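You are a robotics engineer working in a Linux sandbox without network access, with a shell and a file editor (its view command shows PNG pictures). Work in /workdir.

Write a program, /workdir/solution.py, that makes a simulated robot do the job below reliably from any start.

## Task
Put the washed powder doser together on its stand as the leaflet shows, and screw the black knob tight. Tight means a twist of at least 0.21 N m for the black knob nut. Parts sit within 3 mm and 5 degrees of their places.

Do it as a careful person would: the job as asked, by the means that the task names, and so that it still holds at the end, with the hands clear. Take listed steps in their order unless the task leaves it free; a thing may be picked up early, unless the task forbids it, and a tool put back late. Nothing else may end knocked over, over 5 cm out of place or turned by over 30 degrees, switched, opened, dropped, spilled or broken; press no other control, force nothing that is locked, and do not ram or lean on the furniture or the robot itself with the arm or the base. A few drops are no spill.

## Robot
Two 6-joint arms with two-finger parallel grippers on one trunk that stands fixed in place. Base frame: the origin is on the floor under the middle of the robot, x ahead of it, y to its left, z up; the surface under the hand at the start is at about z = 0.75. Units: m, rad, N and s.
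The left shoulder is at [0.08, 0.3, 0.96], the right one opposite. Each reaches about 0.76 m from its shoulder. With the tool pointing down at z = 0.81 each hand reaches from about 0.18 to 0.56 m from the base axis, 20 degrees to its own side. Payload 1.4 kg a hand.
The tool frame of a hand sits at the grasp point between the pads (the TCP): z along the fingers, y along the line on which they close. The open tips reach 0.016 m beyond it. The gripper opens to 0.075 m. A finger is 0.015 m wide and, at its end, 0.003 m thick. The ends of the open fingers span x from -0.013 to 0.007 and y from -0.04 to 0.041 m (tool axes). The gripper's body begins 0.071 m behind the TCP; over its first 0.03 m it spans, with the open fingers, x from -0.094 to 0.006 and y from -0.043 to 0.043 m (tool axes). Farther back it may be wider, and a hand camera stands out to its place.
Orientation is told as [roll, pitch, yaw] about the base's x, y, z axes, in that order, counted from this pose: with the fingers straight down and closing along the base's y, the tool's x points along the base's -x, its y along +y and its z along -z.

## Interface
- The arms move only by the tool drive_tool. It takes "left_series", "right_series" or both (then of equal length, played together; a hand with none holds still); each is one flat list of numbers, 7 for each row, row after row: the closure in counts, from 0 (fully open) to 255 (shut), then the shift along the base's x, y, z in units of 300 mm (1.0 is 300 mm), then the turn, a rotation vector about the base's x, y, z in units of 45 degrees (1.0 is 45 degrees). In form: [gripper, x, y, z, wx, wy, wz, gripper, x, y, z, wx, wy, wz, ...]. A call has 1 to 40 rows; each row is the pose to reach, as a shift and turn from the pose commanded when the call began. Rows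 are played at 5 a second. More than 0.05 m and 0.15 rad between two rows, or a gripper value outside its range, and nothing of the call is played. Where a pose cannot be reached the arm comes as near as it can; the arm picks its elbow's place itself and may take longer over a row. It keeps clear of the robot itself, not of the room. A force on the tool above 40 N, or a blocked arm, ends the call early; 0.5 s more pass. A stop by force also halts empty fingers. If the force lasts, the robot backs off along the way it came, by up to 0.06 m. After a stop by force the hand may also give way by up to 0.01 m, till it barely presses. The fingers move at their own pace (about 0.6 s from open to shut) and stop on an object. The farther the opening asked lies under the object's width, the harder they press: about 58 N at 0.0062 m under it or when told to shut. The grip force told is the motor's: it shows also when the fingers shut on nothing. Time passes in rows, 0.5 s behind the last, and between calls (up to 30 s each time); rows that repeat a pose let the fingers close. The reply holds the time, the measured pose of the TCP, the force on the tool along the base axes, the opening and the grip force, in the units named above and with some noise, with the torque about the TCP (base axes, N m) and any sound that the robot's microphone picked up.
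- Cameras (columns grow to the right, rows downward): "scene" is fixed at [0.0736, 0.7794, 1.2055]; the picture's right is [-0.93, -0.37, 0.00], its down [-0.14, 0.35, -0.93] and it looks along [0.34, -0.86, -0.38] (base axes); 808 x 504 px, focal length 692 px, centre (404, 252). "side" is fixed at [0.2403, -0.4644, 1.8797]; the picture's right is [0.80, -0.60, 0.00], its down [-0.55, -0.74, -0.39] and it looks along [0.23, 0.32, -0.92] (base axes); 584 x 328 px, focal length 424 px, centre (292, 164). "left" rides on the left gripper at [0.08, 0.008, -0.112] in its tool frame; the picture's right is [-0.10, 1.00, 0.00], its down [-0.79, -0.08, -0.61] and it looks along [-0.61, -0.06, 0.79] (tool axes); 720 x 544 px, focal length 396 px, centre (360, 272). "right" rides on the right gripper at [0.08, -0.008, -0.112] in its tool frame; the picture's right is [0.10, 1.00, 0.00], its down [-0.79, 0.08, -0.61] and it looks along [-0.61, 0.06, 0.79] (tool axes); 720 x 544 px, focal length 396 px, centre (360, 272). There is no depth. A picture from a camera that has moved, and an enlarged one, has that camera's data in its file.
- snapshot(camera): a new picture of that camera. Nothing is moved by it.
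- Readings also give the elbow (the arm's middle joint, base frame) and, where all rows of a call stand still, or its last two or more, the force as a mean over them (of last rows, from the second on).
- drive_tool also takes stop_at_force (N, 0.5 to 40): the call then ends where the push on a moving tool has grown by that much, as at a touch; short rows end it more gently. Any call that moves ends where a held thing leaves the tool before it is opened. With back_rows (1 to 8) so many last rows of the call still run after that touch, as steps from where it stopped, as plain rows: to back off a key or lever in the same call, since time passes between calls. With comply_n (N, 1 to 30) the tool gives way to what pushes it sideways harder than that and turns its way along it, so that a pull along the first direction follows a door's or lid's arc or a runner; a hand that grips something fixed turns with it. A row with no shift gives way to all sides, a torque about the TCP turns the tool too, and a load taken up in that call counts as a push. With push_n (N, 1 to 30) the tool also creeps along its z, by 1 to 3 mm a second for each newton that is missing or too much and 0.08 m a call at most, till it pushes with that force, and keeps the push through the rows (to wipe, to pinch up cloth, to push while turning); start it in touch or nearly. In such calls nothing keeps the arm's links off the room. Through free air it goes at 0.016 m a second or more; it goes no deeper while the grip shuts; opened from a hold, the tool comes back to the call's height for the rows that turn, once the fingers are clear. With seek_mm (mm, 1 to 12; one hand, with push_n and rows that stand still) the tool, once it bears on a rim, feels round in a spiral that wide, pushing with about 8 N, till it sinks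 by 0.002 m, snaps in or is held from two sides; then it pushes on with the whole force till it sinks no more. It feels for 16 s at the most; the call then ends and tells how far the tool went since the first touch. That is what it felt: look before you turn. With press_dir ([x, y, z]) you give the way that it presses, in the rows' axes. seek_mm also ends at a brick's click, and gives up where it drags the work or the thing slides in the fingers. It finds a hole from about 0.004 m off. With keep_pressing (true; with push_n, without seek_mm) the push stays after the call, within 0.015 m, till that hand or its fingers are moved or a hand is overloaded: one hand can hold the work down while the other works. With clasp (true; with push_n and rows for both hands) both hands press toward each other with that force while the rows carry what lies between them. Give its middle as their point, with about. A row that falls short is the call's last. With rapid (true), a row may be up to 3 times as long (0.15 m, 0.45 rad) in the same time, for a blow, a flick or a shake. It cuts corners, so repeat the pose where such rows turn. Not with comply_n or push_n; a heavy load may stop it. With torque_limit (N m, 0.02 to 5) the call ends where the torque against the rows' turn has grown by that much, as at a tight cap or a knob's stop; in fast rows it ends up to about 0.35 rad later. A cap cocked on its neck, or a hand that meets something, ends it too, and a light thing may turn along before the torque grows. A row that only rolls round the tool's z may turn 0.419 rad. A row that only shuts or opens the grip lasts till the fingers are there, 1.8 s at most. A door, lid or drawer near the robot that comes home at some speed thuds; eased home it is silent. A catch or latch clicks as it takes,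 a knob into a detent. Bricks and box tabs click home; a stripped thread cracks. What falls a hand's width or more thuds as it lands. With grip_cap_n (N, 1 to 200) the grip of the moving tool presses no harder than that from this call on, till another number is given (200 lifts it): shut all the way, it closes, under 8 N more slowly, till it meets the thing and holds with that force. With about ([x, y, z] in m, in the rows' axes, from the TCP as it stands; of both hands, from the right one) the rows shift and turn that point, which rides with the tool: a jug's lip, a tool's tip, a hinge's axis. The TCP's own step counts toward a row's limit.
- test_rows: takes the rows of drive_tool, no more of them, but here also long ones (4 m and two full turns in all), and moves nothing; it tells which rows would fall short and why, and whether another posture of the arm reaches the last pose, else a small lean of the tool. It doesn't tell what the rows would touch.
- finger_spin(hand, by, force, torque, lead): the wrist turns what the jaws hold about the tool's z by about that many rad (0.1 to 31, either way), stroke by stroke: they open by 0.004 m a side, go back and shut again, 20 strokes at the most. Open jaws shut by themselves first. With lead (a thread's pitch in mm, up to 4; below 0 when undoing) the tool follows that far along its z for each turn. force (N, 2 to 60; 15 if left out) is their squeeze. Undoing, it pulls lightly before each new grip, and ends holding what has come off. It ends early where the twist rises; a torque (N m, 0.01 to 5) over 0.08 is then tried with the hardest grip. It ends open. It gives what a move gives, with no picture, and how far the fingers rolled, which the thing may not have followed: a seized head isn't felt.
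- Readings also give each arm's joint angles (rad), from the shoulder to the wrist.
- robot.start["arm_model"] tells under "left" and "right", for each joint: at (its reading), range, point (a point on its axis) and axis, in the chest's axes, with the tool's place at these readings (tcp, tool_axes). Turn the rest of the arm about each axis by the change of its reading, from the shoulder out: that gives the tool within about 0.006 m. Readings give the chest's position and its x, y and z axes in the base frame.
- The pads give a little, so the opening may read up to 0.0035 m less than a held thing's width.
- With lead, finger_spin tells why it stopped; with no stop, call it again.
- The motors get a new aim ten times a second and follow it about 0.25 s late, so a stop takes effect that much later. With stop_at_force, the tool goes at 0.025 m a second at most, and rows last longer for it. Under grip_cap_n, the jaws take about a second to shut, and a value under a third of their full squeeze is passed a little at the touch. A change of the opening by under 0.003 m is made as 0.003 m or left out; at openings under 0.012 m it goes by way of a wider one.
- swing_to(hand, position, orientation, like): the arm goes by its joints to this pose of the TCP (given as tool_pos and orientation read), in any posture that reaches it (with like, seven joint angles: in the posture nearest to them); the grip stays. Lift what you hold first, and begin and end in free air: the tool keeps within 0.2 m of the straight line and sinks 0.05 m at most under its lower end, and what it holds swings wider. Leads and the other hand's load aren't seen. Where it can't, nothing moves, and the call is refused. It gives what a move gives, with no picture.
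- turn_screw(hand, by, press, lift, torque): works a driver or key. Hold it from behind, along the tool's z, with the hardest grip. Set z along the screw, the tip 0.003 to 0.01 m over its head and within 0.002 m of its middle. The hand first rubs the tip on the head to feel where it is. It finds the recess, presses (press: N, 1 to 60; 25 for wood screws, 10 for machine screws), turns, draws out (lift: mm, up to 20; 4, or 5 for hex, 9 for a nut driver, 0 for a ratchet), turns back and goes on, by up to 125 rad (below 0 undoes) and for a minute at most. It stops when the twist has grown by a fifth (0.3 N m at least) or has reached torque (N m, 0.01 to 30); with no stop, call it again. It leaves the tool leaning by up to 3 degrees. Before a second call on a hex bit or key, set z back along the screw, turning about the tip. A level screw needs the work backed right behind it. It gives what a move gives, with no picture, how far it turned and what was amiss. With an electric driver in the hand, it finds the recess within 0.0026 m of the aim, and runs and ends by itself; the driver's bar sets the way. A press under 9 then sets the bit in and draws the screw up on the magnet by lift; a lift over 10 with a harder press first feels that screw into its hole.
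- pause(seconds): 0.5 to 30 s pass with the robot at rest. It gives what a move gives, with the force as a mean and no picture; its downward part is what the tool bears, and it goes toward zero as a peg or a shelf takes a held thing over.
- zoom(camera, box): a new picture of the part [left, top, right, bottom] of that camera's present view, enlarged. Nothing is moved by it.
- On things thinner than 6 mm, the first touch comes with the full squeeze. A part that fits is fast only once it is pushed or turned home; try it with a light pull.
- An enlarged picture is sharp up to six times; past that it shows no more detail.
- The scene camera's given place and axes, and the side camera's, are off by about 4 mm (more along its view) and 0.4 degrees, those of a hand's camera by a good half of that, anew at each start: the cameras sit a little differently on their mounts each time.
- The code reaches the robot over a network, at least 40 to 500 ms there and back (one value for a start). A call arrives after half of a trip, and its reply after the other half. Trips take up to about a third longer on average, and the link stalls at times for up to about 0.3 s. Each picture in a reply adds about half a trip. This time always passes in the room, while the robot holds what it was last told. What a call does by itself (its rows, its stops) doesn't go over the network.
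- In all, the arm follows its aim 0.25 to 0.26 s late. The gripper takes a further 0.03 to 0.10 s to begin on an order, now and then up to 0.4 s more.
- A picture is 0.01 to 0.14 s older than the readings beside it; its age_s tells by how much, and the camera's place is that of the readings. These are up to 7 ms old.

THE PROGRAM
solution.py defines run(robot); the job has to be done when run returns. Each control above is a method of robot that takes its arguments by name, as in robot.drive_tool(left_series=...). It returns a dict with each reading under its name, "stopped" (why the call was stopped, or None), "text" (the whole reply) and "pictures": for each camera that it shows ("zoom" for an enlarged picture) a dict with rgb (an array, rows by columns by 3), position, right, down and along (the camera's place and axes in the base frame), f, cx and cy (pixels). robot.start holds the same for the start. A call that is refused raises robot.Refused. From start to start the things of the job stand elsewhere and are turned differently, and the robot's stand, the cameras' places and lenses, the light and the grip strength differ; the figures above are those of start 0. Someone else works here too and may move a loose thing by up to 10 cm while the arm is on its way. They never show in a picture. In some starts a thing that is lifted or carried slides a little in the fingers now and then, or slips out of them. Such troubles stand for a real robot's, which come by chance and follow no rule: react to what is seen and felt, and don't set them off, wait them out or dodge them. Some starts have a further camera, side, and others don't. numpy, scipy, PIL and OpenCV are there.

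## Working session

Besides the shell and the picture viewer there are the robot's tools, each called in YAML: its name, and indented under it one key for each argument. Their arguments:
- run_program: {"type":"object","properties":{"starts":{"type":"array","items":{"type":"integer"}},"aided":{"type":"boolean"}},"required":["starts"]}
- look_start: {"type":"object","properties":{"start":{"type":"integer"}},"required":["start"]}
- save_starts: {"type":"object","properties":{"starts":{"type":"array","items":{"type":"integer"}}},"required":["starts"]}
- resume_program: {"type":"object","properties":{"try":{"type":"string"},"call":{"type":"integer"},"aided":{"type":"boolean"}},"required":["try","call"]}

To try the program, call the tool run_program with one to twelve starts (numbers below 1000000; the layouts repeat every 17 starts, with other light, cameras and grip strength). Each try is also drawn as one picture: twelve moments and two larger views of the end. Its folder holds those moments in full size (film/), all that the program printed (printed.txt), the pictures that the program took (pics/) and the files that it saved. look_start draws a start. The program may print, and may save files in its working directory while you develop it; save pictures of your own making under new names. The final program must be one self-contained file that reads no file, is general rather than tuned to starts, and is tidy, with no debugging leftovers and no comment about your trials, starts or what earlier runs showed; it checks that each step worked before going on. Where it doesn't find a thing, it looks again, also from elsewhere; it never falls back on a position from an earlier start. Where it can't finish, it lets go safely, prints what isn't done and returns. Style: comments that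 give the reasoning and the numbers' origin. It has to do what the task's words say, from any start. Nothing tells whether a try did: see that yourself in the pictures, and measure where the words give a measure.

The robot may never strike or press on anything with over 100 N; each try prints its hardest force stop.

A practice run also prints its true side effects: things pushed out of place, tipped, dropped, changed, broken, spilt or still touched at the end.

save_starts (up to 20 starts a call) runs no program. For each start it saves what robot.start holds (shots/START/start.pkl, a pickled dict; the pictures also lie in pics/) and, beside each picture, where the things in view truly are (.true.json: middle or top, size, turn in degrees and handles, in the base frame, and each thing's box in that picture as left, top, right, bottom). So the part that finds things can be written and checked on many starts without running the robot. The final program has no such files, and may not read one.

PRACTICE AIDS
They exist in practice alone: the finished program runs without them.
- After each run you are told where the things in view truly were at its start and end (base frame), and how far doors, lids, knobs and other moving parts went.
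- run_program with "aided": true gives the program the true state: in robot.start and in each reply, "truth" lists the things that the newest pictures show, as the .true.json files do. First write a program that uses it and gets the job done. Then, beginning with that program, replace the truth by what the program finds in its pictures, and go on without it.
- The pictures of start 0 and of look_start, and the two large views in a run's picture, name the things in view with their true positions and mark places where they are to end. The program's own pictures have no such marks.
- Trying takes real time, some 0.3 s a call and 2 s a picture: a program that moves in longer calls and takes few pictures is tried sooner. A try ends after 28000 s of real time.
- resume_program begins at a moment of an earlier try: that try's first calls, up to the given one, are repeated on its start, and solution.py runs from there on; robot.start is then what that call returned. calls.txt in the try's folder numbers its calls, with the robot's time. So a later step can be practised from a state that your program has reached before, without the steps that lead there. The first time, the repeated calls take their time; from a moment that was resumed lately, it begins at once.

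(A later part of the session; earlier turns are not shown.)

```bash
cd /workdir && cat src/5_handling.py; ls runs/036_start77/pics | grep png | sed -n 15,45p; ls runs/036_start77/film
```

```text
# ------------------------------------------------------------------------------------- handling

GRIP_FORCE = 30       # N; mild enough for the thin hopper; the solid parts get half as much again
HARDEST_GRIP = 200    # N; this lifts the robot's cap on the grip
FINGER_ROOM = 7 * MM  # between an open finger and the part
PAD_GIVE = 1.5 * MM   # the opening reads this much under a held part's width

# How to move a part: by which arm and grip, the tool's pose in the part's frame, and its pose to be.
Plan = collections.namedtuple("Plan", "cost arm grip hold goal")


def holding(grip, tilt):
    """The tool's pose, in a part's frame, that grips it across one of its rounds."""
    R = tool_axes(0, tilt)
    if abs(tilt) > 70 * DEG:  # from its side or from below: the pads' ends just past the round's middle
        return pose(UP * grip[1:].mean() - R @ [0, 0, 11 * MM], R)
    way = np.clip(tilt / (15 * DEG), -1, 1)  # from above: the fingers' lowest corners astride its axis
    return pose([-way * MM, 0, grip[1]] - R @ [(1 + 6 * way) * MM, 0, 16 * MM], R)


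def backed(T, fraction=1.0):
    """On the way by which the hand comes to a part and leaves it: from behind and above."""
    return shifted(T, fraction * (UP * 25 * MM - T[:3, 2] * 35 * MM))


def aloft(T):
    """Whether a part in this pose is up on the stand rather than on the table."""
    return T[2, 3] > TABLE + STAND_HEIGHT / 2


def opening_for(width):
    return round(min(FULLY_OPEN, width + 2 * FINGER_ROOM), 3)


class Handler(Workplace):
    """Takes parts up and puts them down."""

    def __init__(self, robot):
        super().__init__(robot)
        self.tried = []  # the tool's poses in this step's earlier tries; the next try is to differ

    # Planning

    def lift(self, kind, T):
        """How far a part at this pose has to go up before it can be carried sideways."""
        if not aloft(T):
            return 35 * MM
        return max(20 * MM, self.stand.T[2, 3] + kind.seat[2] + kind.entry + 24 * MM - T[2, 3])

    def effort(self, arm, T, opening, lift, obstacles):
        """How awkward it is to hold a part with the tool at T and to lift it; infinite if it can't be done."""
        if T[2, 2] > -0.35 or abs(T[2, 1]) > 0.5:  # the fingers point down and close about level
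            return np.inf
        twisted = np.linalg.norm(turn_vector(T[:3, :3] @ tool_axes(arm.bearing(T[:3, 3]), 30 * DEG).T))
        if twisted > 115 * DEG:
            return np.inf
        q, leeway = None, 1.0
        for at in (shifted(T, UP * lift), T, backed(T)):
            q = arm.angles(at, q)
            if q is None:
                return np.inf
            leeway = min(leeway, arm.leeway(q))
        # The fingertips come close to what lies under them by design, so they are let off 6 mm.
        points = hand_points(opening)
        clear = min(gap(apply(at, points) + np.outer(points[:, 2] > 0, UP * 6 * MM), obstacles)
                    for at in (T, backed(T, 0.5), backed(T)))
        if clear < 3 * MM or self.cramped(arm, q) or self.cramped(arm, arm.angles(T, q)):
            return np.inf
        failures = sum(np.linalg.norm(step_between(T, old) * [1, 1, 1, 0.1, 0.1, 0.1]) < 0.025 for old in self.tried)
        return (max(0, 12 * MM - clear) / (4 * MM)) ** 2 + (max(0, 0.35 - leeway) / 0.2) ** 2 \
            + 1.2 * twisted + 3 * abs(T[2, 1]) + 0.5 * failures

    def plans(self, part, start, goals):
        """For each goal that allows it, the best way to take a part there from the pose start.

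        The grasp is the same at both ends, but for a turn about the part's axis that makes no
        difference to the part.  Far from the shoulder the tool has to be tilted, so it is tilted
        at the other end too; a toppled part is stood up by a change of tilt.
        """
        kind, obstacles = part.kind, self.obstacles(but=part)
        azimuths = np.arange(0, 360, 6 if kind.period else 10) * DEG
        spins = np.array([spin(azimuth) for azimuth in azimuths])
        turned = azimuths - azimuths[:, None]
        barred = np.where(np.abs(wrapped(turned, kind.period)) < DEG, 0, np.inf) if kind.period else 0

        def efforts(T, arm, grip, tilt):
            opening, lift = opening_for(2 * grip[0]), self.lift(kind, T)
            costs = np.array([self.effort(arm, tool, opening, lift, obstacles)
                              for tool in T @ spins @ holding(grip, tilt)])
            if kind is KNOB and aloft(T):  # from the right: that leaves room to turn it
                costs += 2.5 * np.abs(wrapped(yaw_of(T) + azimuths - arm.bearing(T[:3, 3]) - 60 * DEG))
            return costs

        # All grasps in which the hand touches the part only at the round that it grips.
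        grasps = [(grip, tilt) for grip in kind.grips for tilt in np.arange(-175, 181, 5) * DEG
                  if kind.shape.clearance(apply(holding(grip, tilt), hand_points(2 * grip[0]))).min() > -MM]
        taking = {}
        for goal in goals:
            found = []
            for key, (arm, (grip, tilt)) in enumerate(itertools.product(self.arms, grasps)):
                if key in taking and np.isinf(taking[key]).all():
                    continue
                putting = efforts(goal, arm, grip, tilt)
                if np.isinf(putting).all():
                    continue
                if key not in taking:
                    taking[key] = efforts(start, arm, grip, tilt)
                costs = taking[key][:, None] + putting + barred
                take, put = np.unravel_index(costs.argmin(), costs.shape)
                if np.isfinite(costs[take, put]):
                    found.append(Plan(costs[take, put], arm, grip, spins[take] @ holding(grip, tilt),
                                      goal @ spin(turned[take, put])))
            if found:
                yield min(found, key=lambda plan: plan.cost)

    def free_places(self, part):
        """Places beside and before the stand with room for a part and a hand, the handiest first."""
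        places = apply(self.stand.T, grid((0.36, 0.03), (0.09, 0.03), 0) + [0.03, -0.095, -STAND_HEIGHT])
        radius = max(np.linalg.norm(part.shape.points[:, :2], axis=1).max(), part.shape.height / 2)
        disc = np.vstack([Shape.ring(0, 0, 10 * MM, r)[0][::20] for r in (radius / 2, radius)])
        rooms = np.array([min(gap(place + disc, self.obstacles(but=part), table=False),
                              gap(place + disc + UP * 70 * MM, [self.stand])) for place in places])
        costs = np.linalg.norm(places - [0.43, 0, TABLE], axis=1) + (rooms < 22 * MM)
        return [places[k] for k in np.argsort(costs) if rooms[k] > 9 * MM]

    # Taking up

    def recheck(self, arm, part, reach):
        """Look at a part again from close by and note where it is now."""
        view = self.look(arm)
        scene = [body for body in self.scene() if body is not part]
        seen, share, count = match_part([view], part.kind, part.T, scene, reach)
        note("recheck", part.kind.name, show(seen.T), "was", show(part.T), share, count)  #dev
        overlay([view], [seen], scene, "recheck")  #dev
        # A part that lies, or is up on the stand, is seen from a low angle, with reflections or hardly at all.
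        astray = lean_of(part.T) > 10 * DEG or aloft(part.T)
        if share > GOOD_FIT - 0.17 * astray:
            part.frame.T = seen.T
        elif count >= 25 or not astray:
            self.withdraw(arm)
            raise self.lose(part, "is no longer where it was seen")

    def pick(self, part, plan):
        arm, width = plan.arm, 2 * plan.grip[0]
        note("PLAN", part.kind.name, plan.cost, arm.name, plan.grip * 1000, "tilt", np.arccos(-plan.hold[2, 2]) / DEG, "from", show(part.T), "to", show(plan.goal))  #dev

        def target(back=0.0):
            return backed(part.T @ plan.hold, back)

        self.tried += [target(), plan.goal @ plan.hold]
        arm.open(opening_for(width))
        self.travel(arm, arm.angles(target(1), slack=0.045))
        self.recheck(arm, part, 12 * MM)
        onward = target()[:3, 3] - target(1)[:3, 3]
        onward /= np.linalg.norm(onward)
        aside = max(0.8 * MM, (arm.opening - width) / 4)  # the hopper leaves 1.5 mm a side
        for _ in range(4):
            arm.arrive(target(0.6), onward, within=aside, tries=1)
            self.recheck(arm, part, 5 * MM)
            if abs(step_between(arm.pose, target(0.6))[:3] @ arm.pose[:3, 1]) < aside:
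                break
        arm.move(target(), touching=True)
        for retries in (2, 1, 0):
            self.recheck(arm, part, 5 * MM)
            miss = step_between(arm.pose, target())[:3]
            note("grasp miss", miss * 1000)  #dev
            if np.linalg.norm(miss[:2]) < 2.5 * MM and abs(miss[2]) < 1.8 * MM or not retries:
                break
            arm.arrive(target(), onward, tries=1)
        if np.linalg.norm(miss) > 5 * MM:
            self.withdraw(arm)
            raise Trouble("the %s hand can't get round the %s" % (arm.name, part.kind.name))
        self.grasp(arm, part, width, GRIP_FORCE * (1 if part.kind in (HOPPER, KNOB) else 1.5))
        self.loose.remove(part)
        arm.load, arm.grasp, arm.width = part, inverse(arm.pose) @ part.T, arm.opening
        arm.grasp[1, 3] -= apply(arm.grasp, UP * plan.grip[1:].mean())[1]  # the fingers have centred it
        self.take_up(arm)

    def grasp(self, arm, part, width, force):
        arm.shut(force)
        if abs(arm.opening + PAD_GIVE - width) > 3.5 * MM:
            arm.open(opening_for(width))
            self.withdraw(arm)
            raise self.lose(part, "was not between the fingers")

    def take_up(self, arm):
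        """Lift the held part straight up, clear of what it stood on or in."""
        for share in (1, 0.8, 0.6):
            path = arm.straight(shifted(arm.pose, UP * share * self.lift(arm.load.kind, arm.pose @ arm.grasp)))
            if path:
                arm.follow(path)
                break
        self.check_grip(arm)

    def check_grip(self, arm):
        """Raise Trouble if the part has left the fingers.  They may also just have got a narrower round."""
        if arm.opening < arm.width - 3 * MM:
            arm.play([arm.command] * 3)  # till they have shut
        if arm.opening < 12 * MM:
            part = arm.load
            part.frame.T = arm.pose @ arm.grasp
            arm.open(opening_for(arm.width))
            self.withdraw(arm)
            raise self.lose(part, "slipped out of the fingers")
        arm.width = arm.opening

    # Putting down

    def let_go(self, arm, opening):
        arm.relax()
        arm.open(opening)
        self.withdraw(arm)

    def withdraw(self, arm):
        """Take the open hand off a part, the way it came or, at the end of its reach, any other."""
        T = arm.pose
        for away in (backed(T), shifted(T, UP * 35 * MM), shifted(T, -T[:3, 2] * 40 * MM), backed(T, 0.5)):
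            path = arm.straight(away, pace=0.008)
            if path:
                return arm.follow(path)

    def set_down(self, arm, goal):
        """Put the held part on the table in this pose."""
        part, T = arm.load, goal @ inverse(arm.grasp)
        self.travel(arm, arm.angles(shifted(T, UP * 30 * MM), slack=0.045))
        self.check_grip(arm)
        arm.move(shifted(T, -UP * 6 * MM), pace=0.006, touching=True)  # the table's height is good to 5 mm
        self.let_go(arm, opening_for(arm.width + PAD_GIVE))
        part.frame.T = goal
        self.loose.append(part)

    def put_away(self, arm):
        """Put the held part on any free place of the table, as upright as the grasp allows."""
        part, roll = arm.load, -np.arctan2(arm.grasp[1, 1], arm.grasp[1, 0])
        yaws, opening, obstacles = np.arange(0, 360, 15) * DEG, opening_for(arm.width), self.obstacles()
        self.take_up(arm)
        for lean, place in itertools.product(np.array([0, -14, 14, -45, 45, -90, 90]) * DEG, self.free_places(part)):
            goals = [part.kind.resting(place, lean, yaw, roll) for yaw in yaws]
            costs = [self.effort(arm, goal @ inverse(arm.grasp), opening, 30 * MM, obstacles) for goal in goals]
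            if min(costs) < np.inf:
                self.set_down(arm, goals[np.argmin(costs)])
                if abs(lean) > 15 * DEG:  # from less than that, every part drops back on its foot
                    raise self.lose(part, "could not be stood up")
                part.frame.T = upright(place, yaws[np.argmin(costs)] + roll)
                return
        raise Impasse("there is no place to put the %s down" % part.kind.name)

    def detour(self, part, seat):
        """A plan that brings a part, which can't go to its seat in one grasp, a step nearer to that.

        That is to stand it where it can go on from; or else to lay it where it can be stood up.
        """
        kind, places = part.kind, self.free_places(part)
        places = [places[k] for k in peaks(np.array(places), -np.arange(len(places)) / 1e3, 0.08, 12, -1)]

        def standing(where):
            yaws = np.arange(0, kind.period or DEG, 30 * DEG)
            return [kind.resting(place, 0, yaw) for place in where for yaw in yaws]

        for plan in self.plans(part, part.T, standing(places)):
            if lean_of(part.T) > 45 * DEG or any(self.plans(part, plan.goal, [seat.T])):
                return plan
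        lying = [kind.resting(place, lean, yaw) for lean in kind.rests[:1] for place in places
                 for yaw in np.arange(0, 360, 45) * DEG]
        for plan in self.plans(part, part.T, lying):
            if any(self.plans(part, plan.goal, standing([np.r_[apply(plan.goal, kind.shape.middle)[:2], TABLE]]))):
                return plan
        raise Impasse("no hand can bring the %s to the stand" % kind.name)
033_right.png
035_right.png
039_left.png
042_left.png
044_left.png
046_left.png
049_left.png
059_left.png
060_zoom.png
065_left.png
067_left.png
069_left.png
081_left.png
082_zoom.png
083_zoom.png
085_left.png
086_zoom.png
088_zoom.png
090_left.png
091_zoom.png
092_zoom.png
095_left.png
096_zoom.png
097_zoom.png
099_left.png
100_zoom.png
101_zoom.png
104_left.png
105_zoom.png
111_right.png
116_left.png
00_0s.png
01_28s.png
02_74s.png
03_110s.png
04_140s.png
05_175s.png
06_219s.png
07_282s.png
08_353s.png
09_496s.png
10_617s.png
11_750s.png
```

```bash
cd /workdir && cat src/4_workplace.py
```

```text
# ------------------------------------------------------------------------------------ workplace

ROOMY = 30 * MM  # gaps beyond this aren't told apart
GOOD_FIT = 0.6   # share of edge points found; a true match has about 0.8, a chance one 0.4
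LIKENESS = 0.53  # a stricter measure, see best_fit(); a true match has 0.56 or more, a chance one under 0.5
# Points on the table, in the stand's frame, whose views between them show all of it.  The first
# four show all but what lies behind other things.
SPOTS = np.array([(-290, -150), (-70, -170), (140, -180), (370, -160), (-350, -210), (-190, -130), (30, -110),
                  (250, -130), (470, -200), (-360, 20), (-160, 30), (180, 10), (440, 0)]) * MM


def gap(points, bodies, table=True):
    """Least distance of the points from these bodies and from the table."""
    least = min(ROOMY, points[:, 2].min() - TABLE) if table else ROOMY
    for body in bodies:
        near = points[np.linalg.norm(points - body.middle, axis=1) < body.shape.extent + ROOMY]
        if len(near):
            least = min(least, body.shape.clearance(apply(inverse(body.T), near)).min())
    return least


def gap_between(balls, others):
    """The gap between the arms, less the margin at which the robot would stop them by itself."""
    distances = np.linalg.norm(balls[0][:, None] - others[0], axis=2)
    return (distances - balls[1][:, None] - others[1]).min() - 15 * MM


def viewpoint(arm, point, azimuth, elevation, distance):
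    """A tool pose whose camera has the point 17 degrees off the tool's z, clear of the fingers."""
    R = tool_axes(azimuth, 73 * DEG - elevation)
    eye = point - distance * (heading(azimuth) * np.cos(elevation) - UP * np.sin(elevation))
    return pose(eye - R @ arm.mount[:3, 3], R)


class Workplace:
    """Both arms and all that is known of the table: the stand, the loose parts, the fitted ones."""

    def __init__(self, robot):
        self.arms = [Arm(robot, "left"), Arm(robot, "right")]
        self.stand, self.backdrop = None, None
        self.loose, self.fitted = [], []
        self.lost = None  # a part that has gone astray, in its last known pose
        self.sightings = []  # (arm, its angles, its camera's pose in the stand's frame, covariance)

    def other(self, arm):
        return self.arms[arm is self.arms[0]]

    def built(self):
        return [self.stand, *self.fitted] if self.stand else []

    def obstacles(self, but=None):
        return [body for body in (*self.built(), self.backdrop, *self.loose) if body and body is not but]

    def scene(self):
        """All that can hide something in a picture."""
        return self.built() + self.loose

    def hands(self):
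        return [Body(hand_shape(round(arm.opening, 3)), Frame(arm.pose)) for arm in self.arms]

    def in_place(self, kind):
        return next((body for body in self.fitted if body.kind is kind), None)

    def seats(self, kind):
        """Parts of this kind as they are yet to end up.  Cups and top plate go with the wheel."""
        wheel = self.in_place(WHEEL)
        if kind is CUP:  # from the rear to the front, so that no cup is in the hand's way
            seats = [Body(kind.shape, wheel.frame, pose(np.r_[hole, 0] * MM + kind.seat - WHEEL.seat), kind)
                     for hole in CUP_HOLES]
            seats = [seat for seat in seats
                     if all(np.linalg.norm(seat.middle - body.middle) > 0.02 for body in self.fitted)]
            return sorted(seats, key=lambda seat: -np.linalg.norm(seat.middle - self.arms[1].pivots[0]))
        if kind is YELLOW:
            return [Body(kind.shape, wheel.frame, pose(kind.seat - WHEEL.seat), kind)]
        return [Body(kind.shape, Frame(self.stand.T @ pose(kind.seat)), kind=kind)]

    def lose(self, part, what):
        """Note that a part isn't where it was thought to be.  Returns the Trouble to raise."""
        self.loose = [body for body in self.loose if body is not part]
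        self.fitted = [body for body in self.fitted if body is not part]
        self.lost = part
        return Trouble("the %s %s" % (part.kind.name, what))

    # Getting about

    def wall_gap(self, arm, q):
        middles, radii = arm.balls(q)
        farthest = (apply(inverse(self.stand.T), middles)[:, 0] + radii).max() if self.stand else 0
        return TABLE_SPAN[1, 0] - 20 * MM - farthest

    def cramped(self, arm, q):
        """Whether the arm comes too near the wall or the trunk.  Its elbow passes over the trunk."""
        middles, radii = arm.balls(q)
        return (middles[3:, 0] - radii[3:]).min() < arm.trunk or self.wall_gap(arm, q) < 10 * MM

    def room(self, arm, q, opening):
        """The least gap that the arm and its load leave to anything at these angles."""
        T = arm.pose_at(q)
        points = apply(T, hand_points(round(opening, 3)))
        if arm.load:
            points = np.vstack([points, apply(T @ arm.grasp, arm.load.shape.points)])
        other = self.other(arm)
        return min(gap(points, self.obstacles()), gap_between(arm.balls(q), other.balls(other.q)),
                   self.wall_gap(arm, q))

    def rise(self, arm, q, height, back):
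        """Angles along a straight lift of the tool to this height, drawn back at least so far."""
        T = arm.pose_at(q)
        for back in np.arange(back, 0.16, 0.02):
            way = UP * max(height - T[2, 3], 0) - back * heading(arm.bearing(T[:3, 3]))
            path = [q]
            for fraction in eased(2 + int(np.linalg.norm(way) / 0.022)):
                if path[-1] is not None:
                    path.append(arm.angles(shifted(T, fraction * way), path[-1], slack=0.045))
            if path[-1] is not None and arm.leeway(path[-1]) > 0:
                return path
        return [q]

    def edge_out(self, arm, q):
        """Angles along a few short steps from a tight spot to a roomier one."""
        def room(q):
            return -1 if q is None else self.room(arm, q, arm.opening)

        path, steps = [q], 12 * MM * np.array([UP, *map(heading, np.arange(0, 360, 45) * DEG)])
        while len(path) < 5 and room(path[-1]) < 10 * MM:
            q = max((arm.angles(shifted(arm.pose_at(q), step), q, slack=0.045) for step in steps), key=room)
            if room(q) < room(path[-1]) + 2 * MM:
                break
            path.append(q)
        return path

    def ways(self, arm, start, goal):
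        """Paths of angles to the goal: the direct one, then higher and higher ones."""
        yield arm.between(start, goal)
        for height, back in itertools.product(TABLE + np.array([0.1, 0.18, 0.24, 0.3]), (0, 0.06)):
            up, down = self.rise(arm, start, height, back), self.rise(arm, goal, height, back)[::-1]
            for first, last in ((up, [goal]), ([start], down), (up, down)):
                yield first[1:] + arm.between(first[-1], last[0]) + last[1:]
        yield up[1:] + arm.between(up[-1], self.parked(arm)) + arm.between(self.parked(arm), down[0]) + down[1:]

    def route(self, arm, goal):
        """The first of the ways to the goal that keeps 15 mm clear, or else 7 mm; or None."""
        first, last = self.edge_out(arm, arm.q), self.edge_out(arm, goal)[::-1]
        at_ends = min(self.room(arm, q, arm.opening) for q in (first[-1], last[0]))
        for need in (min(15 * MM, at_ends - 2 * MM), min(7 * MM, at_ends - 4 * MM)):
            for path in self.ways(arm, first[-1], last[0]):
                middle = len(path) // 2
                if all(self.room(arm, q, arm.opening) > need for q in path[middle:] + path[:middle]):
                    return first[1:] + path + last[1:]
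        return None

    def travel(self, arm, goal):
        """Go to these angles through free air; the other arm makes room if it has to."""
        if goal is None:
            raise Trouble("a pose is out of reach")
        other = self.other(arm)
        for make_room in (False, True):
            if make_room and not other.load:
                self.clear(other)
            path = self.route(arm, goal) if gap_between(arm.balls(goal), other.balls(other.q)) > 10 * MM else None
            stopped = SHORT if path is None else path and arm.follow(path)
            if not stopped or SLIPPED in stopped:
                return
            if stopped != SHORT:  # it has met something; back off the way it came
                reached = np.linalg.norm(np.array(path) - arm.q, axis=1).argmin()
                arm.follow([path[max(reached - 1, 0)]], touching=True)
                break
        raise Trouble("there is no free way for the %s hand" % arm.name)

    def clear(self, arm):
        """Take an arm out of the way."""
        if np.abs(arm.q - self.parked(arm)).max() > 0.1:
            arm.follow(self.route(arm, self.parked(arm)) or [arm.q])

    def parked(self, arm):
        """Angles that have the hand high up on its own side."""
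        return arm.angles(pose([0.33, arm.side * 0.38, 1.02], tool_axes(arm.side * 10 * DEG, 30 * DEG)))

    # Seeing

    def look(self, arm, at=None, width=None):
        """A view from a hand's camera; enlarged, if a point and a width (m) to show are given."""
        box = None
        if at is not None:
            lens, at = arm.lens, apply(inverse(arm.pose @ arm.mount), at)
            half = lens.size / 2 * min(1, lens.scale(at) * width / lens.size[0])
            middle = np.clip(lens.project(at), half, lens.size - half)
            box = [int(x) for x in (*(middle - half), *(middle + half))]
        return View(arm.picture(box), Frame(arm.pose @ arm.mount), arm, self.hands())

    def face(self, arm, point, azimuth, elevation=60, distance=0.37):
        """Turn a hand's camera on a point, from as near to this direction as the arm can get."""
        changes = itertools.product(range(-18, elevation - 12, 3), (0, -15, 15, -30, 30))
        for lower, turned in sorted(changes, key=lambda change: abs(change[0]) + abs(change[1])):
            q = arm.angles(viewpoint(arm, point, azimuth + turned * DEG, (elevation - lower) * DEG,
                                     distance + lower * 4 * MM))
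            if q is not None and not self.cramped(arm, q) \
                    and gap(apply(arm.pose_at(q), hand_points(FULLY_OPEN)), self.obstacles()) > 20 * MM:
                with contextlib.suppress(Trouble):
                    self.travel(arm, q)
                    if arm.opening < FULLY_OPEN - 2 * MM:
                        arm.open(FULLY_OPEN)
                    return True
                break
        return False

    def register_all(self, views, scene):
        """Correct the cameras of these views of the stand, and see roughly how the wheel is turned.

        Nothing keeps the wheel from turning; a part that is pushed against it may turn it far.
        """
        for view in views:
            register(view, self.built(), scene)
        wheel = self.in_place(WHEEL)
        if wheel and views:
            riders, scores = [body for body in self.fitted if body.frame is wheel.frame], []
            poses = [wheel.T @ spin(angle) for angle in wrapped(np.arange(0, 120, 3) * DEG, WHEEL.period)]
            for wheel.frame.T in poses:
                scores.append(matches(views, riders, scene, np.zeros((1, 3)), 0.7 * MM, most=2000)[0])
            note("turn", wrapped(3 * np.argmax(scores), 120), "was", scores[0], "best", max(scores), "rival", max(np.roll(scores, -np.argmax(scores))[3:-2]))  #dev
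            wheel.frame.T = poses[np.argmax(scores) if max(scores) > scores[0] + 0.01 else 0]

    def spots(self):
        return list(apply(self.stand.T, np.c_[SPOTS, np.full(len(SPOTS), -STAND_HEIGHT)]))

    def find_fingers(self, arm, views):
        """Correct the camera's place on the hand by where the open fingers show in its pictures."""
        views = [copy.copy(view) for view in views]
        for view in views:
            view.frame, view.hands = Frame(arm.given_mount), []
        fingers = Body(finger_outline(arm.opening), Frame(np.eye(4)))
        slide(views, fingers, (), grid(*[(8 * MM, MM)] * 3), 0.7 * MM)
        fingers.frame.expect(fingers.T, spread(3 * MM, 3 * MM, 1e-4, 1e-4))
        share, _ = fit(views, [fingers], reaches=(4, 3, 2, 2))[fingers]
        note("fingers", arm.name, fingers.T[:3, 3] * 1000, share)  #dev
        if share > 0.35:
            arm.mount = shifted(arm.given_mount, -fingers.T[:3, 3])

    def sight(self, view):
        """Keep where a view that was fitted to the stand had its camera."""
        self.sightings.append((view.arm, view.q, inverse(self.stand.T) @ view.frame.T, view.frame.posterior))

    def calibrate(self, with_stand=False):
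        """Find the joints' offsets that explain all sightings, and at first the stand's place too.

        The joints' zeros are off by about 0.03 rad and have 0.002 rad of play; the cameras are
        turned on their mounts by about 0.3 degrees.  The stand is level and of known height.
        """
        doubt = np.r_[np.tile(np.r_[[0.03] * 6, [0.7 * MM] * 3, [0.3 * DEG] * 3], 2), [1 if with_stand else 1e-9] * 3]
        for _ in range(4 if with_stand else 1):
            normal = np.diag(doubt ** -2)
            pull = -normal @ np.r_[np.ravel([(arm.offsets, arm.flange) for arm in self.arms]), 0, 0, 0]
            for arm, q, seen, covariance in self.sightings:
                tool, seen = arm.pose_at(q), self.stand.T @ seen
                eye, R, first = seen[:3, 3], tool[:3, :3], 12 * self.arms.index(arm)
                J = np.zeros((6, 27))
                J[:, first:first + 6] = joints = arm.jacobian(q + arm.offsets, eye)
                J[:3, first + 6:first + 9] = R
                J[:, first + 9:first + 12] = np.c_[cross(R.T, eye - tool[:3, 3]), R.T].T
                J[:2, 24:26] = -np.eye(2)
                J[:, 26] = -np.r_[cross(UP, eye - self.stand.T[:3, 3]), UP]
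                weight = np.linalg.inv(2 * covariance + 0.002 ** 2 * joints @ joints.T
                                       + spread(0.4 * MM, 0.4 * MM, 0.001, 0.001))
                miss = step_between(tool @ arm.mount, seen)
                weight /= 1 + (miss @ weight @ miss / 30) * (not with_stand)  # a wrong fit counts little
                normal += J.T @ weight @ J
                pull += J.T @ weight @ miss
            step = np.linalg.solve(normal, pull)
            for arm, change in zip(self.arms, step[:24].reshape(2, 12)):
                arm.offsets, arm.flange = arm.offsets + change[:6], arm.flange + change[6:]
            self.stand.frame.T = nudged(self.stand.T, np.r_[step[24:26], 0, 0, 0, step[26]])

    def sight_stand(self, view):
        """Find the stand in a view from an arm that isn't calibrated yet."""
        T = find_stand(view)
        note("find_stand", view.arm.name, None if T is None else show(T))  #dev
        if T is None:
            return False
        if not self.stand:
            self.stand = Body(STAND, Frame(upright([*T[:2, 3], TABLE + STAND_HEIGHT], yaw_of(T))))
            self.backdrop = Body(BACKDROP, self.stand.frame)
        view.frame.expect(self.stand.T @ inverse(T) @ view.frame.T, spread(0.01, 0.01, 2 * DEG, 2 * DEG))
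        view.hands = [Body(hand_shape(FULLY_OPEN), Frame(view.frame.T @ inverse(view.arm.mount)))]
        fit([view], [self.stand], reaches=(3, 2))
        self.sight(view)
        self.calibrate(with_stand=True)
        return True

    def survey(self):
        """Look the table over with both hands: calibrate the arms and find the loose parts."""
        views = []
        for arm in self.arms:  # straight up first: what lies below is not known yet
            arm.move(shifted(arm.pose, [-0.04, 0, 0.09]), pace=0.03)
            self.travel(arm, self.parked(arm))
        for arm in self.arms:
            own = []
            for azimuth, tilt in ((35, 25), (55, 25), (15, 25), (35, 42)):
                T = pose([0.38, arm.side * 0.16, 1.02], tool_axes(-arm.side * azimuth * DEG, tilt * DEG))
                self.travel(arm, arm.angles(T))
                own.append(self.look(arm))
                if self.sight_stand(own[-1]):
                    break
            else:
                raise Impasse("the stand was not found")
            # Unlike postures tell the joints' offsets apart.
            middle = apply(self.stand.T, [0, 0, 0.01])
            for turned, elevation, distance in ((25, 28, 0.3), (-20, 30, 0.27), (0, 50, 0.33)):
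                if self.face(arm, middle, arm.bearing(middle) + arm.side * turned * DEG, elevation, distance):
                    own.append(self.look(arm))
                    self.sight_stand(own[-1])
            for spot in self.spots()[1::-1] if arm.side > 0 else self.spots()[2:4]:
                if self.face(arm, spot, arm.bearing(spot) / 2):
                    own.append(self.look(arm))
            self.find_fingers(arm, own)
            views += own
        self.calibrate(with_stand=True)
        note("stand", show(self.stand.T), [(a.offsets * 1000, a.flange * 1000) for a in self.arms])  #dev
        for view in views:
            tool = view.arm.pose_at(view.q)
            view.frame, view.hands = Frame(tool @ view.arm.mount), [Body(hand_shape(FULLY_OPEN), Frame(tool))]
        self.take_stock(views)

    def missing(self):
        """The kinds of the parts whose place isn't known."""
        wanted = list(ORDER)
        for body in self.fitted + self.loose + [arm.load for arm in self.arms if arm.load]:
            wanted.remove(body.kind)
        return wanted

    def is_free(self, place, radius):
        """Whether a round thing of this radius could stand here without meeting a known one."""
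        return gap(np.array([place + UP * 5 * MM, place + UP * 15 * MM]), [self.stand, *self.loose], table=False) \
            > min(radius - 4 * MM, ROOMY - MM)

    def table_places(self, view, step, margin):
        """A grid over the table, within a margin, as far as this view can make out a part."""
        (width, depth), middle = (TABLE_SPAN[1] - TABLE_SPAN[0]) / 2 - margin, TABLE_SPAN.mean(0)
        places = grid((width, step), (depth, step), 0) + [*middle, -STAND_HEIGHT]
        places = apply(self.stand.T, places[BACKDROP.clearance(places + UP * 30 * MM) > -25 * MM])
        return places[np.linalg.norm(places - view.eye, axis=1) < 0.6]

    def clearances(self, points):
        """Each point's distance from the nearest known thing."""
        return np.min([body.shape.clearance(apply(inverse(body.T), points)) for body in self.scene()], axis=0)

    def take_stock(self, views):
        """Look for the missing parts in these views, the large ones first, since their hubs and
        holes could pass for small ones.  Every view that shows a place votes on what is there."""
        for kind in sorted(set(self.missing()), key=lambda kind: -kind.shape.extent):
            found = []
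            for view in views:
                for place in ring_places(view, kind, self.scene(), self.table_places(view, 2 * MM, -15 * MM)):
                    new = all(np.linalg.norm(place - body.T[:3, 3]) > 8 * MM for body in found)
                    if new and self.is_free(place, kind.girth):
                        body, share, _ = match_part([view], kind, upright(place), self.scene(), 3 * MM, any_yaw=True)
                        if share > GOOD_FIT + 0.05:
                            found.append(body)
            for votes, body in sorted((self.vote(views, body) for body in found), key=lambda vote: -vote[0]):
                note("vote", kind.name, show(body.T), votes)  #dev
                if votes > 15 and kind in self.missing() and self.is_free(body.T[:3, 3], kind.girth):
                    self.loose.append(body)

    def vote(self, views, body):
        """By how many edge points a part's fits beat a bare pass, and the best of those fits."""
        votes = []
        for view in views:
            if len(visible_edges(view, body, self.scene())[0]) > 40:
                whole = view.shows(view.project(body.middle), border=60)
                again, share, count = match_part([view], body.kind, body.T, self.scene(), 4 * MM, any_yaw=whole)
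                votes.append((count * (share - GOOD_FIT), again))
        return sum(vote for vote, _ in votes), max(votes, key=lambda vote: vote[0], default=(0, body))[1]

    def best_fit(self, views, kind, guesses):
        """Fit a part from each of these guesses.  Returns the best fit's likeness, and that fit.

        The likeness counts only edges of the right direction, and hidden edges count against it.
        """
        def refined(T):
            body, share, _ = match_part(views, kind, T, self.scene(), 3 * MM, any_yaw=True)
            edge_on = all((view.eye - body.middle) @ body.T[:3, 2] < 0.06 for view in views)
            if not share or edge_on and kind in PLATES:  # seen so, a plate matches any straight edge
                return 0.0, body
            return matches(views, [body], None, np.zeros((1, 3)), 0.5 * MM, most=400)[0], body

        fits = [refined(T) for _, T in guesses]
        fits += [refined(body.T) for _, body in sorted(fits, key=lambda result: -result[0])[:2]]
        best = max(fits, key=lambda result: result[0], default=(0, None))
        if fits: note("best_fit", kind.name, best[0], best[1].middle * 1000, show(best[1].T), fit(views, [best[1]], self.scene(), (2,))[best[1]], np.array([f[0] for f in fits]) * 100)  #dev
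        if fits: overlay(views, [best[1]], self.scene(), "adopt")  #dev
        return best

    def closer_fits(self, views, kind, guesses, trials_round):
        """Fits at the two best places among these guesses; enlarged pictures tell a part's poses apart."""
        middles = np.array([apply(T, kind.shape.middle) for _, T in guesses])
        for k in peaks(middles, np.array([score for score, _ in guesses]), kind.shape.extent, 2, 0.18):
            note("candidate", middles[k] * 1000, guesses[k][0])  #dev
            close = [self.look(view.arm, middles[k], 0.12 + 3 * kind.shape.extent) for view in views]
            for enlarged, view in zip(close, views):
                enlarged.frame, enlarged.hands = view.frame, view.hands
            finer = likely_poses(close, kind, trials_round(middles[k]), kind.shape.extent / 30)
            yield self.best_fit(close, kind, finer[:8])

    def search_table(self, kind, view):
        """Fits of a part that may have toppled."""
        step = kind.shape.extent / 10
        places = self.table_places(view, step, 18 * MM)  # the table's dark rim could pass for the knob
        places = places[view.shows(view.project(places))]
        places = places[self.clearances(places + UP * 10 * MM) > 10 * MM]
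        trials = lying_trials(kind, places, 12 * DEG)
        guesses = likely_poses([bare_table(view, self.obstacles())], kind, trials, step / 2)
        around = grid((4 * step, step / 2), (4 * step, step / 2), 0)
        return self.closer_fits([view], kind, guesses,
                                lambda middle: lying_trials(kind, around + [*middle[:2], TABLE], 5 * DEG))

    def near_things(self, kind, places):
        """Those places for a part's middle at which it could rest on or against a known thing."""
        clear = self.clearances(places)
        return places[(clear < 0.75 * kind.shape.extent) & ((clear > 7 * MM) | (kind.girth > 0.03))]

    def search_propped(self, lost, views, places, steepest):
        """Fits of a part that may lean any way, with its middle at one of these places."""
        kind, yaw, around = lost.kind, yaw_of(lost.T), grid(*[(9 * MM, 1.8 * MM)] * 3)
        coarse = max(4 * MM / kind.girth, steepest / 12)
        fine = min(coarse, 8 * DEG)
        guesses = likely_poses(views, kind, leaning_trials(kind, places, coarse, steepest, yaw), 2 * MM)
        return self.closer_fits(views, kind, guesses,
                                lambda middle: leaning_trials(kind, around + middle, fine, steepest, yaw))

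    def search_heap(self, lost, view):
        """Fits of a part that may have dropped on its neighbours, or slid down the side of the stand."""
        places = grid((0.14, 4 * MM), (0.14, 4 * MM), (0.024, 12 * MM)) + [*lost.middle[:2], TABLE + 0.042]
        places = self.near_things(lost.kind, places[view.shows(view.project(places))])
        return self.search_propped(lost, [view], places, 72 * DEG)

    def search_stand(self, lost):
        """Fits, by both cameras, of a part that may have dropped at its seat or anywhere on the stand."""
        kind, top = lost.kind, apply(self.stand.T, [0, -0.01, 0.02])
        for arm in self.arms:
            self.face(arm, top, arm.bearing(top), 40, 0.33)
        views = [self.look(arm, top, 0.35) for arm in self.arms]
        views = [view for view in views if view.shows(view.project(top), 100)]
        self.register_all(views, self.scene())
        for view in views:
            view.frame.covariance = None
        over_seat = grid((9 * MM, 3 * MM), (9 * MM, 3 * MM), (kind.entry / 2 + 6 * MM, 3 * MM)) + UP * kind.entry / 2
        over_seat = np.vstack([seat.middle + over_seat for seat in self.seats(kind)])
        over_stand = apply(self.stand.T, grid((0.11, 4 * MM), (0.08, 4 * MM), (0.044, 4 * MM)) + UP * 0.054)
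        for places in (over_seat, self.near_things(kind, over_stand)):
            yield from self.search_propped(lost, views, places, 36 * DEG)

    def search(self, kind):
        """Look over the table, from where a part was lost outward, till no part is missing.

        Only a part of this kind has to be found; the others are wanted so as to keep clear of them.
        """
        lost, stand, heap = self.lost, self.stand.T[:3, 3], None
        spots = self.spots()[4:] + self.spots()[:4]
        if lost:  # a view reaches much farther beyond its point than this side of it
            last, high = np.r_[lost.middle[:2], TABLE], lost.middle[2] > stand[2] - 0.02
            spots = sorted([*spots, last - [0.04, 0, 0], stand],
                           key=lambda spot: np.linalg.norm((spot - last)[:2]) - 0.08 * (high and spot is stand))
            heap = last - [0.02, 0, 0]
            spots.insert(5, heap)  # among other things a chance match is likelier, so the bare table comes first
        views = []
        for spot in spots:
            arm, fits = self.arms[int(spot[1] < 0)], []
            if not self.missing():
                break
            if spot is stand:
                fits = self.search_stand(lost)
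            elif self.face(arm, spot, arm.bearing(spot) / 2):
                views.append(self.look(arm))
                if spot is heap:
                    fits = self.search_heap(lost, views[-1])
                elif lost and len(kind.rests):
                    fits = self.search_table(kind, views[-1])
            for likeness, body in fits if kind in self.missing() else []:
                if likeness > LIKENESS:
                    note("FOUND", kind.name, show(body.T), body.middle * 1000, likeness)  #dev
                    self.loose.append(body)
                    break
            if spot is not stand:
                self.take_stock(views[-2:])
        self.lost = None
        if not any(part.kind is kind for part in self.loose):
            raise Impasse("the %s was not found" % kind.name)
```

```bash
cd /workdir && python3 - <<'E'
import cv2, numpy as np
d='runs/036_start77/pics/'
n=['049_left','059_left','065_left','069_left','081_left','085_left']
ims=[cv2.resize(cv2.imread(d+x+'.png'),(540,408)) for x in n]
cv2.imwrite('/tmp/m.png',np.vstack([np.hstack(ims[:3]),np.hstack(ims[3:])]))
E
cat src/3_arm.py
```

```text
# ----------------------------------------------------------------------------------------- arms

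JOINTS = [0, 1, 3, 4, 5, 6]  # the third of the seven angles in a reading belongs to no joint
# Friction holds a joint still while its command is within this much of it (measured by moving
# to and fro; each arm goes on learning its own).  At the tool that comes to 8 mm in height.
DEAD_BAND = np.array([4.5, 17, 9, 8, 10, 7]) * 1e-3
STIFFNESS = np.array([80, 80, 80, 10, 10, 10])  # N m a rad, measured by pushing against the stand
RUN_UP = np.array([10, 26, 26, 26, 18, 15]) * 1e-3  # enough for each joint to be sliding steadily
BENT_ELBOW = 0.55  # the arm is straight at 0.24; the last 0.3 rad add only 6 mm of reach
WRIST = np.array([-44, 0, -165]) * MM  # where the last two joints' axes meet, in the tool frame
LONGEST = 0.635    # the wrist can't be farther than this from the shoulder
TRUNK = 0.165      # the robot stops short of poses that bring the hand nearer to its chest's plane
SHORT = "out of reach"  # the robot's words for rows that fall short
SLIPPED = "left the tool"  # and for a thing that has slipped out
# Balls round the hand (tool frame: x, y, z, radius), for keeping the two arms apart.
HAND_BALLS = np.array([(-5, -30, -5, 25), (-5, 30, -5, 25), (-20, -30, -55, 45), (-20, 30, -55, 45),
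                       (-65, -25, -65, 45), (-65, 25, -65, 45), (-44, 0, -120, 45),
                       (30, 0, -122, 25), (85, 0, -121, 28)]) * MM


def from_axes(axes):
    """The turn whose columns are nearest to these three rounded axes."""
    u, _, v = np.linalg.svd(np.array(axes, float).T)
    return u @ v


def camera_pose(picture):
    return pose(picture["position"], from_axes([picture["right"], picture["down"], picture["along"]]))


def eased(count):
    """Fractions of a way, starting and ending slowly; the longest step is 1.5 / count."""
    s = np.arange(1, count + 1) / count
    return s * s * (3 - 2 * s)


class Arm:
    """One arm.  q is its joint angles as read; pose is where its tool truly is.

    The two differ by an offset in each joint's zero and a small one at the flange, which
    Workplace.calibrate() finds.
    """

    def __init__(self, robot, name):
        self.robot, self.name = robot, name
        model = robot.start["arm_model"][name]
        chest = pose(robot.start["chest position"], from_axes(robot.start["chest axes"]))
        self.home, self.limits = np.array(model["at"])[JOINTS], np.array(model["range"])[JOINTS]
        self.pivots = apply(chest, np.array(model["point"])[JOINTS])
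        axes = np.array(model["axis"])[JOINTS] @ chest[:3, :3].T
        self.axes = axes / np.linalg.norm(axes, axis=1)[:, None]
        self.tool = chest @ pose(model["tcp"], from_axes(model["tool_axes"]))
        self.side, self.trunk = np.sign(self.pivots[0, 1]), chest[0, 3] + TRUNK
        self.offsets, self.flange = np.zeros(6), np.zeros(6)
        self.read(robot.start)
        self.given_mount = inverse(self.chain(self.q)[2]) @ camera_pose(robot.start["pictures"][name])
        self.mount = self.given_mount
        self.command, self.closure = self.q, 0.0
        # A joint moves once its command leads it by centre + band or by centre - band.
        self.centre, self.band, self.last_way = np.zeros(6), DEAD_BAND, np.zeros(6)
        self.arrivals = 0  # how often in a row it has come to nearly the same pose
        self.touching = False  # whether its last move was made to end against something
        # The body in the fingers, its pose in the tool frame, and the opening on it.
        self.load, self.grasp, self.width = None, None, None
        self.lens = View(robot.start["pictures"][name], Frame(np.eye(4)))

    # Kinematics

    def chain(self, q):
        """The joints' pivots and axes and the tool's pose, by the robot's own model."""
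        R, shift, pivots, axes = np.eye(3), np.zeros(3), [], []
        for pivot, axis, angle in zip(self.pivots, self.axes, q - self.home):
            pivots.append(R @ pivot + shift)
            axes.append(R @ axis)
            R = R @ turn(axis * angle)
            shift = pivots[-1] - R @ pivot
        return np.array(pivots), np.array(axes), pose(shift, R) @ self.tool

    def jacobian(self, q, point):
        pivots, axes, _ = self.chain(q)
        return np.c_[cross(axes, point - pivots), axes].T

    def unchain(self, T, q):
        """Inverse of chain() by Newton's method from q; None where it finds no answer."""
        for _ in range(14):
            pivots, axes, here = self.chain(q)
            miss = step_between(here, T)
            if np.abs(miss).max() < 1e-5:
                return q
            J = np.c_[cross(axes, here[:3, 3] - pivots), axes].T
            step = np.linalg.solve(J.T @ J + 1e-7 * np.eye(6), J.T @ miss)
            q = q + step / max(1, np.abs(step).max() / 0.5)
        return None

    def pose_at(self, q):
        return self.chain(q + self.offsets)[2] @ nudged(np.eye(4), self.flange)

    @property
    def pose(self):
        return self.pose_at(self.q)

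    def bearing(self, point):
        return np.arctan2(point[1] - self.pivots[0, 1], point[0] - self.pivots[0, 0])

    def leeway(self, q):
        """How far the joints are from the ends of their useful ranges."""
        return min((q - self.limits[:, 0]).min() - 0.06, (self.limits[:, 1] - q).min() - 0.06, q[2] - BENT_ELBOW)

    def angles(self, T, near=None, slack=0.0):
        """The angles that put the tool truly at T, or None if that is out of reach."""
        if np.linalg.norm(apply(T, WRIST) - self.pivots[1]) > LONGEST:
            return None
        if near is None:
            near = np.r_[self.bearing(T[:3, 3]) * self.axes[0, 2], self.home[1:3], 0.5, self.home[4:]]
        q = self.unchain(T @ inverse(nudged(np.eye(4), self.flange)), near + self.offsets)
        return None if q is None or self.leeway(q - self.offsets) < -slack else q - self.offsets

    def balls(self, q):
        """Middles and radii of balls that cover the arm from the elbow on, and its load."""
        pivots, _, T = self.chain(q + self.offsets)
        links = np.vstack([np.linspace(pivots[2], pivots[3], 6), pivots[4:]])
        middles, radii = [links, apply(T, HAND_BALLS[:, :3])], [np.full(len(links), 0.05), HAND_BALLS[:, 3]]
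        if self.load:
            middles.append([apply(T @ self.grasp, self.load.shape.middle)])
            radii.append([0.8 * self.load.shape.extent])
        return np.vstack(middles), np.concatenate(radii)

    # Readings

    def read(self, reply):
        roll, pitch, yaw = reply[self.name + "_orientation"]
        T = pose(reply[self.name + "_tool_pos"], turn([0, 0, yaw]) @ turn([0, pitch, 0]) @ turn([roll, 0, 0]) @ DOWN)
        self.q = np.array(reply[self.name + "_joint angles"])[JOINTS]
        self.refine(T)
        self.opening = reply[self.name + "_gripper_width"]
        self.torque = np.array(reply[self.name + "_wrist_torque"])

    def refine(self, T):
        """The tool's pose is told more finely than the angles are."""
        q = self.unchain(T, self.q)
        self.q = self.q if q is None else q

    def picture(self, box=None):
        if box is None:
            picture = self.robot.snapshot(camera=self.name)["pictures"][self.name]
        else:
            picture = self.robot.zoom(camera=self.name, box=box)["pictures"]["zoom"]
        self.refine(camera_pose(picture) @ inverse(self.given_mount))
        return picture

    # Moves

    def play(self, commands, **options):
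        """Send these commanded angles as rows.  Returns why the robot stopped, or None."""
        steps, last = [], self.command
        for command in np.clip(commands, *self.limits.T):
            way = step_between(self.chain(last)[2], self.chain(command)[2])
            count = 1 + int(max(np.linalg.norm(way[:3]) / 0.045, np.linalg.norm(way[3:]) / 0.14))
            steps += list(np.linspace(last, command, count + 1)[1:])
            last = command
        for first in range(0, len(steps), 40):
            origin, rows = self.chain(self.command)[2], []
            for self.command in steps[first:first + 40]:
                way = step_between(origin, self.chain(self.command)[2])
                rows += [self.closure, *(way[:3] / 0.3), *(way[3:] / (45 * DEG))]
            reply = self.robot.drive_tool(**{self.name + "_series": [float(x) for x in rows]}, **options)
            self.read(reply)
            note_call(self, reply, len(rows) // 7)  #dev
            if reply["stopped"]:  # from then on the robot aims at where it is
                self.command, self.last_way = self.q, np.zeros(6)
                return reply["stopped"]
            if SHORT in reply["text"]:  # here it keeps the last aim that it dared to go for
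                neutral = self.q + self.centre
                self.command = np.clip(self.command, neutral - self.band, neutral + self.band)
                return SHORT
        return None

    def learn(self, ways, gain):
        """After a free move: what the joints that moved these ways lag is the edge of their band."""
        lead = self.command - self.q
        surprise = lead - self.centre - ways * self.band
        wider = np.where(ways * self.last_way < 0, ways * surprise, 0)
        self.band = np.clip(self.band + 0.1 * wider, 0.5 * DEAD_BAND, 2.5 * DEAD_BAND)
        self.centre = np.where(ways != 0, self.centre + gain * (lead - self.centre - ways * self.band),
                               np.clip(self.centre, lead - self.band, lead + self.band))
        self.last_way = np.where(ways != 0, ways, self.last_way)

    def follow(self, path, touching=False, **options):
        """Move through these angles, leading each joint by its dead band.

        The path starts from where the arm is, so a push that was left over is given up first.
        A joint that has less than its play (0.003 rad) to go isn't turned round for that.
        """
        start, commands, ways = self.q, [], np.zeros(6)
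        lead = np.clip(self.command - start, self.centre - 1.2 * self.band, self.centre + 1.2 * self.band)
        for k, (before, q) in enumerate(zip([start, *path], path)):
            ahead = path[min(k + 1, len(path) - 1)] - before
            ways = np.where(np.abs(ahead) > 0.003, np.sign(ahead), ways)
            lead = np.where(ways != 0, self.centre + ways * self.band, lead)
            if not commands:  # take up most of the slack first, so that all joints start together
                commands.append(start + 0.8 * lead + 0.2 * (self.command - start))
            commands.append(q + lead)
        stopped = self.play(commands + commands[-1:], **options)
        self.arrivals, self.touching = 0, touching
        if not (touching or stopped):
            self.learn(ways, gain=0.5)
        return stopped

    def straight(self, T, pace=0.012):
        """Angles along the straight way to T, at most pace (m) apart; None if out of reach."""
        start = self.pose
        way = step_between(start, T)
        count = 1 + int(1.5 * max(np.linalg.norm(way[:3]), 0.2 * np.linalg.norm(way[3:])) / pace)
        path = [self.q]
        for fraction in eased(count):
            path.append(self.angles(nudged(start, fraction * way), path[-1], slack=0.045))
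            if path[-1] is None:
                return None
        return path[1:]

    def between(self, start, end):
        """Angles from start to end, all joints together, in rows of about 0.03 m or 0.1 rad."""
        step = step_between(self.pose_at(start), self.pose_at(end))
        length = max(np.linalg.norm(step[:3]), 0.3 * np.linalg.norm(step[3:]), 0.2 * np.abs(end - start).max())
        return list(start + np.outer(eased(2 + int(length / 0.022)), end - start)) if length > MM else []

    def move(self, T, pace=0.012, touching=False):
        path = self.straight(T, pace)
        if path is None:
            raise Trouble("a pose is out of reach")
        return self.follow(path, touching)

    def arrive(self, T, onward=-UP, within=1.0 * MM, tries=3):
        """Come to T precisely, ready to go on in the direction onward.

        Small corrections drown in the joints' friction and play.  So, as on a machine tool, each
        joint backs off and takes a run-up, always from the same side.  That scatters by 0.7 mm
        across the way and twice as much along it; the lag is averaged over the tries.
        """
        q = self.angles(T, self.q, slack=0.03)
        if q is None:
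            raise Trouble("a pose is out of reach")
        J = self.jacobian(q + self.offsets, T[:3, 3])
        rates = np.linalg.solve(J, np.r_[onward * 12 * MM, 0, 0, 0])
        choices = np.array(list(itertools.product((1, -1), repeat=6)))
        moves = choices * RUN_UP @ J[:3].T
        merits = choices @ rates + 0.5 * moves @ onward - np.linalg.norm(cross(moves, onward), axis=1)
        self.touching = False
        ways = self.last_way if self.arrivals and self.last_way.all() else choices[merits.argmax()]
        for _ in range(tries):
            back, lead = q + self.centre - ways * (RUN_UP + self.band), self.centre + ways * self.band
            if self.play([back, back, *(q + lead - np.outer([0.8, 0.45, 0.15, 0, 0], ways * RUN_UP))]):
                return
            self.learn(ways, gain=1 / (1.25 + self.arrivals))
            self.arrivals = min(self.arrivals + 1, 2)
            miss = step_between(self.pose, T)[:3]
            note("arrive", self.name, ways, step_between(self.pose, T) * 1000)  #dev
            if np.linalg.norm(cross(miss, onward)) < within and abs(miss @ onward) < 3 * within:
                return

    def wiggle(self, push):
        """Press the load straight down with this force, while circling to break the friction.

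        A command that just lies deeper won't do: the wrist is so soft that it would push along the fingers.
        """
        J = self.jacobian(self.q + self.offsets, (self.pose @ self.grasp)[:3, 3])
        steps = np.linalg.inv(J)[:, :3]
        start = self.q + self.centre - np.sign(steps[:, 2]) * self.band * (np.abs(steps[:, 2]) > 0.3)
        radii = np.r_[np.linspace(1, 2.5, 4), np.linspace(2.5, 0, 10)] * MM
        self.play([start + steps @ heading(k * np.pi / 3) * radius - J[2] / STIFFNESS * push * min(1, 0.4 + k / 8)
                   for k, radius in enumerate(radii)])
        self.last_way = np.zeros(6)

    def relax(self):
        """Stop pushing on whatever the tool touches."""
        self.last_way = np.zeros(6)
        self.play([self.q + self.centre] * 2)

    def open(self, opening):
        self.closure = 255 * max(0.0, 1 - opening / FULLY_OPEN)
        self.load = None
        self.play([self.command] * 2)

    def shut(self, force):
        self.closure = 255.0
        self.play([self.command] * 3, grip_cap_n=force)
```

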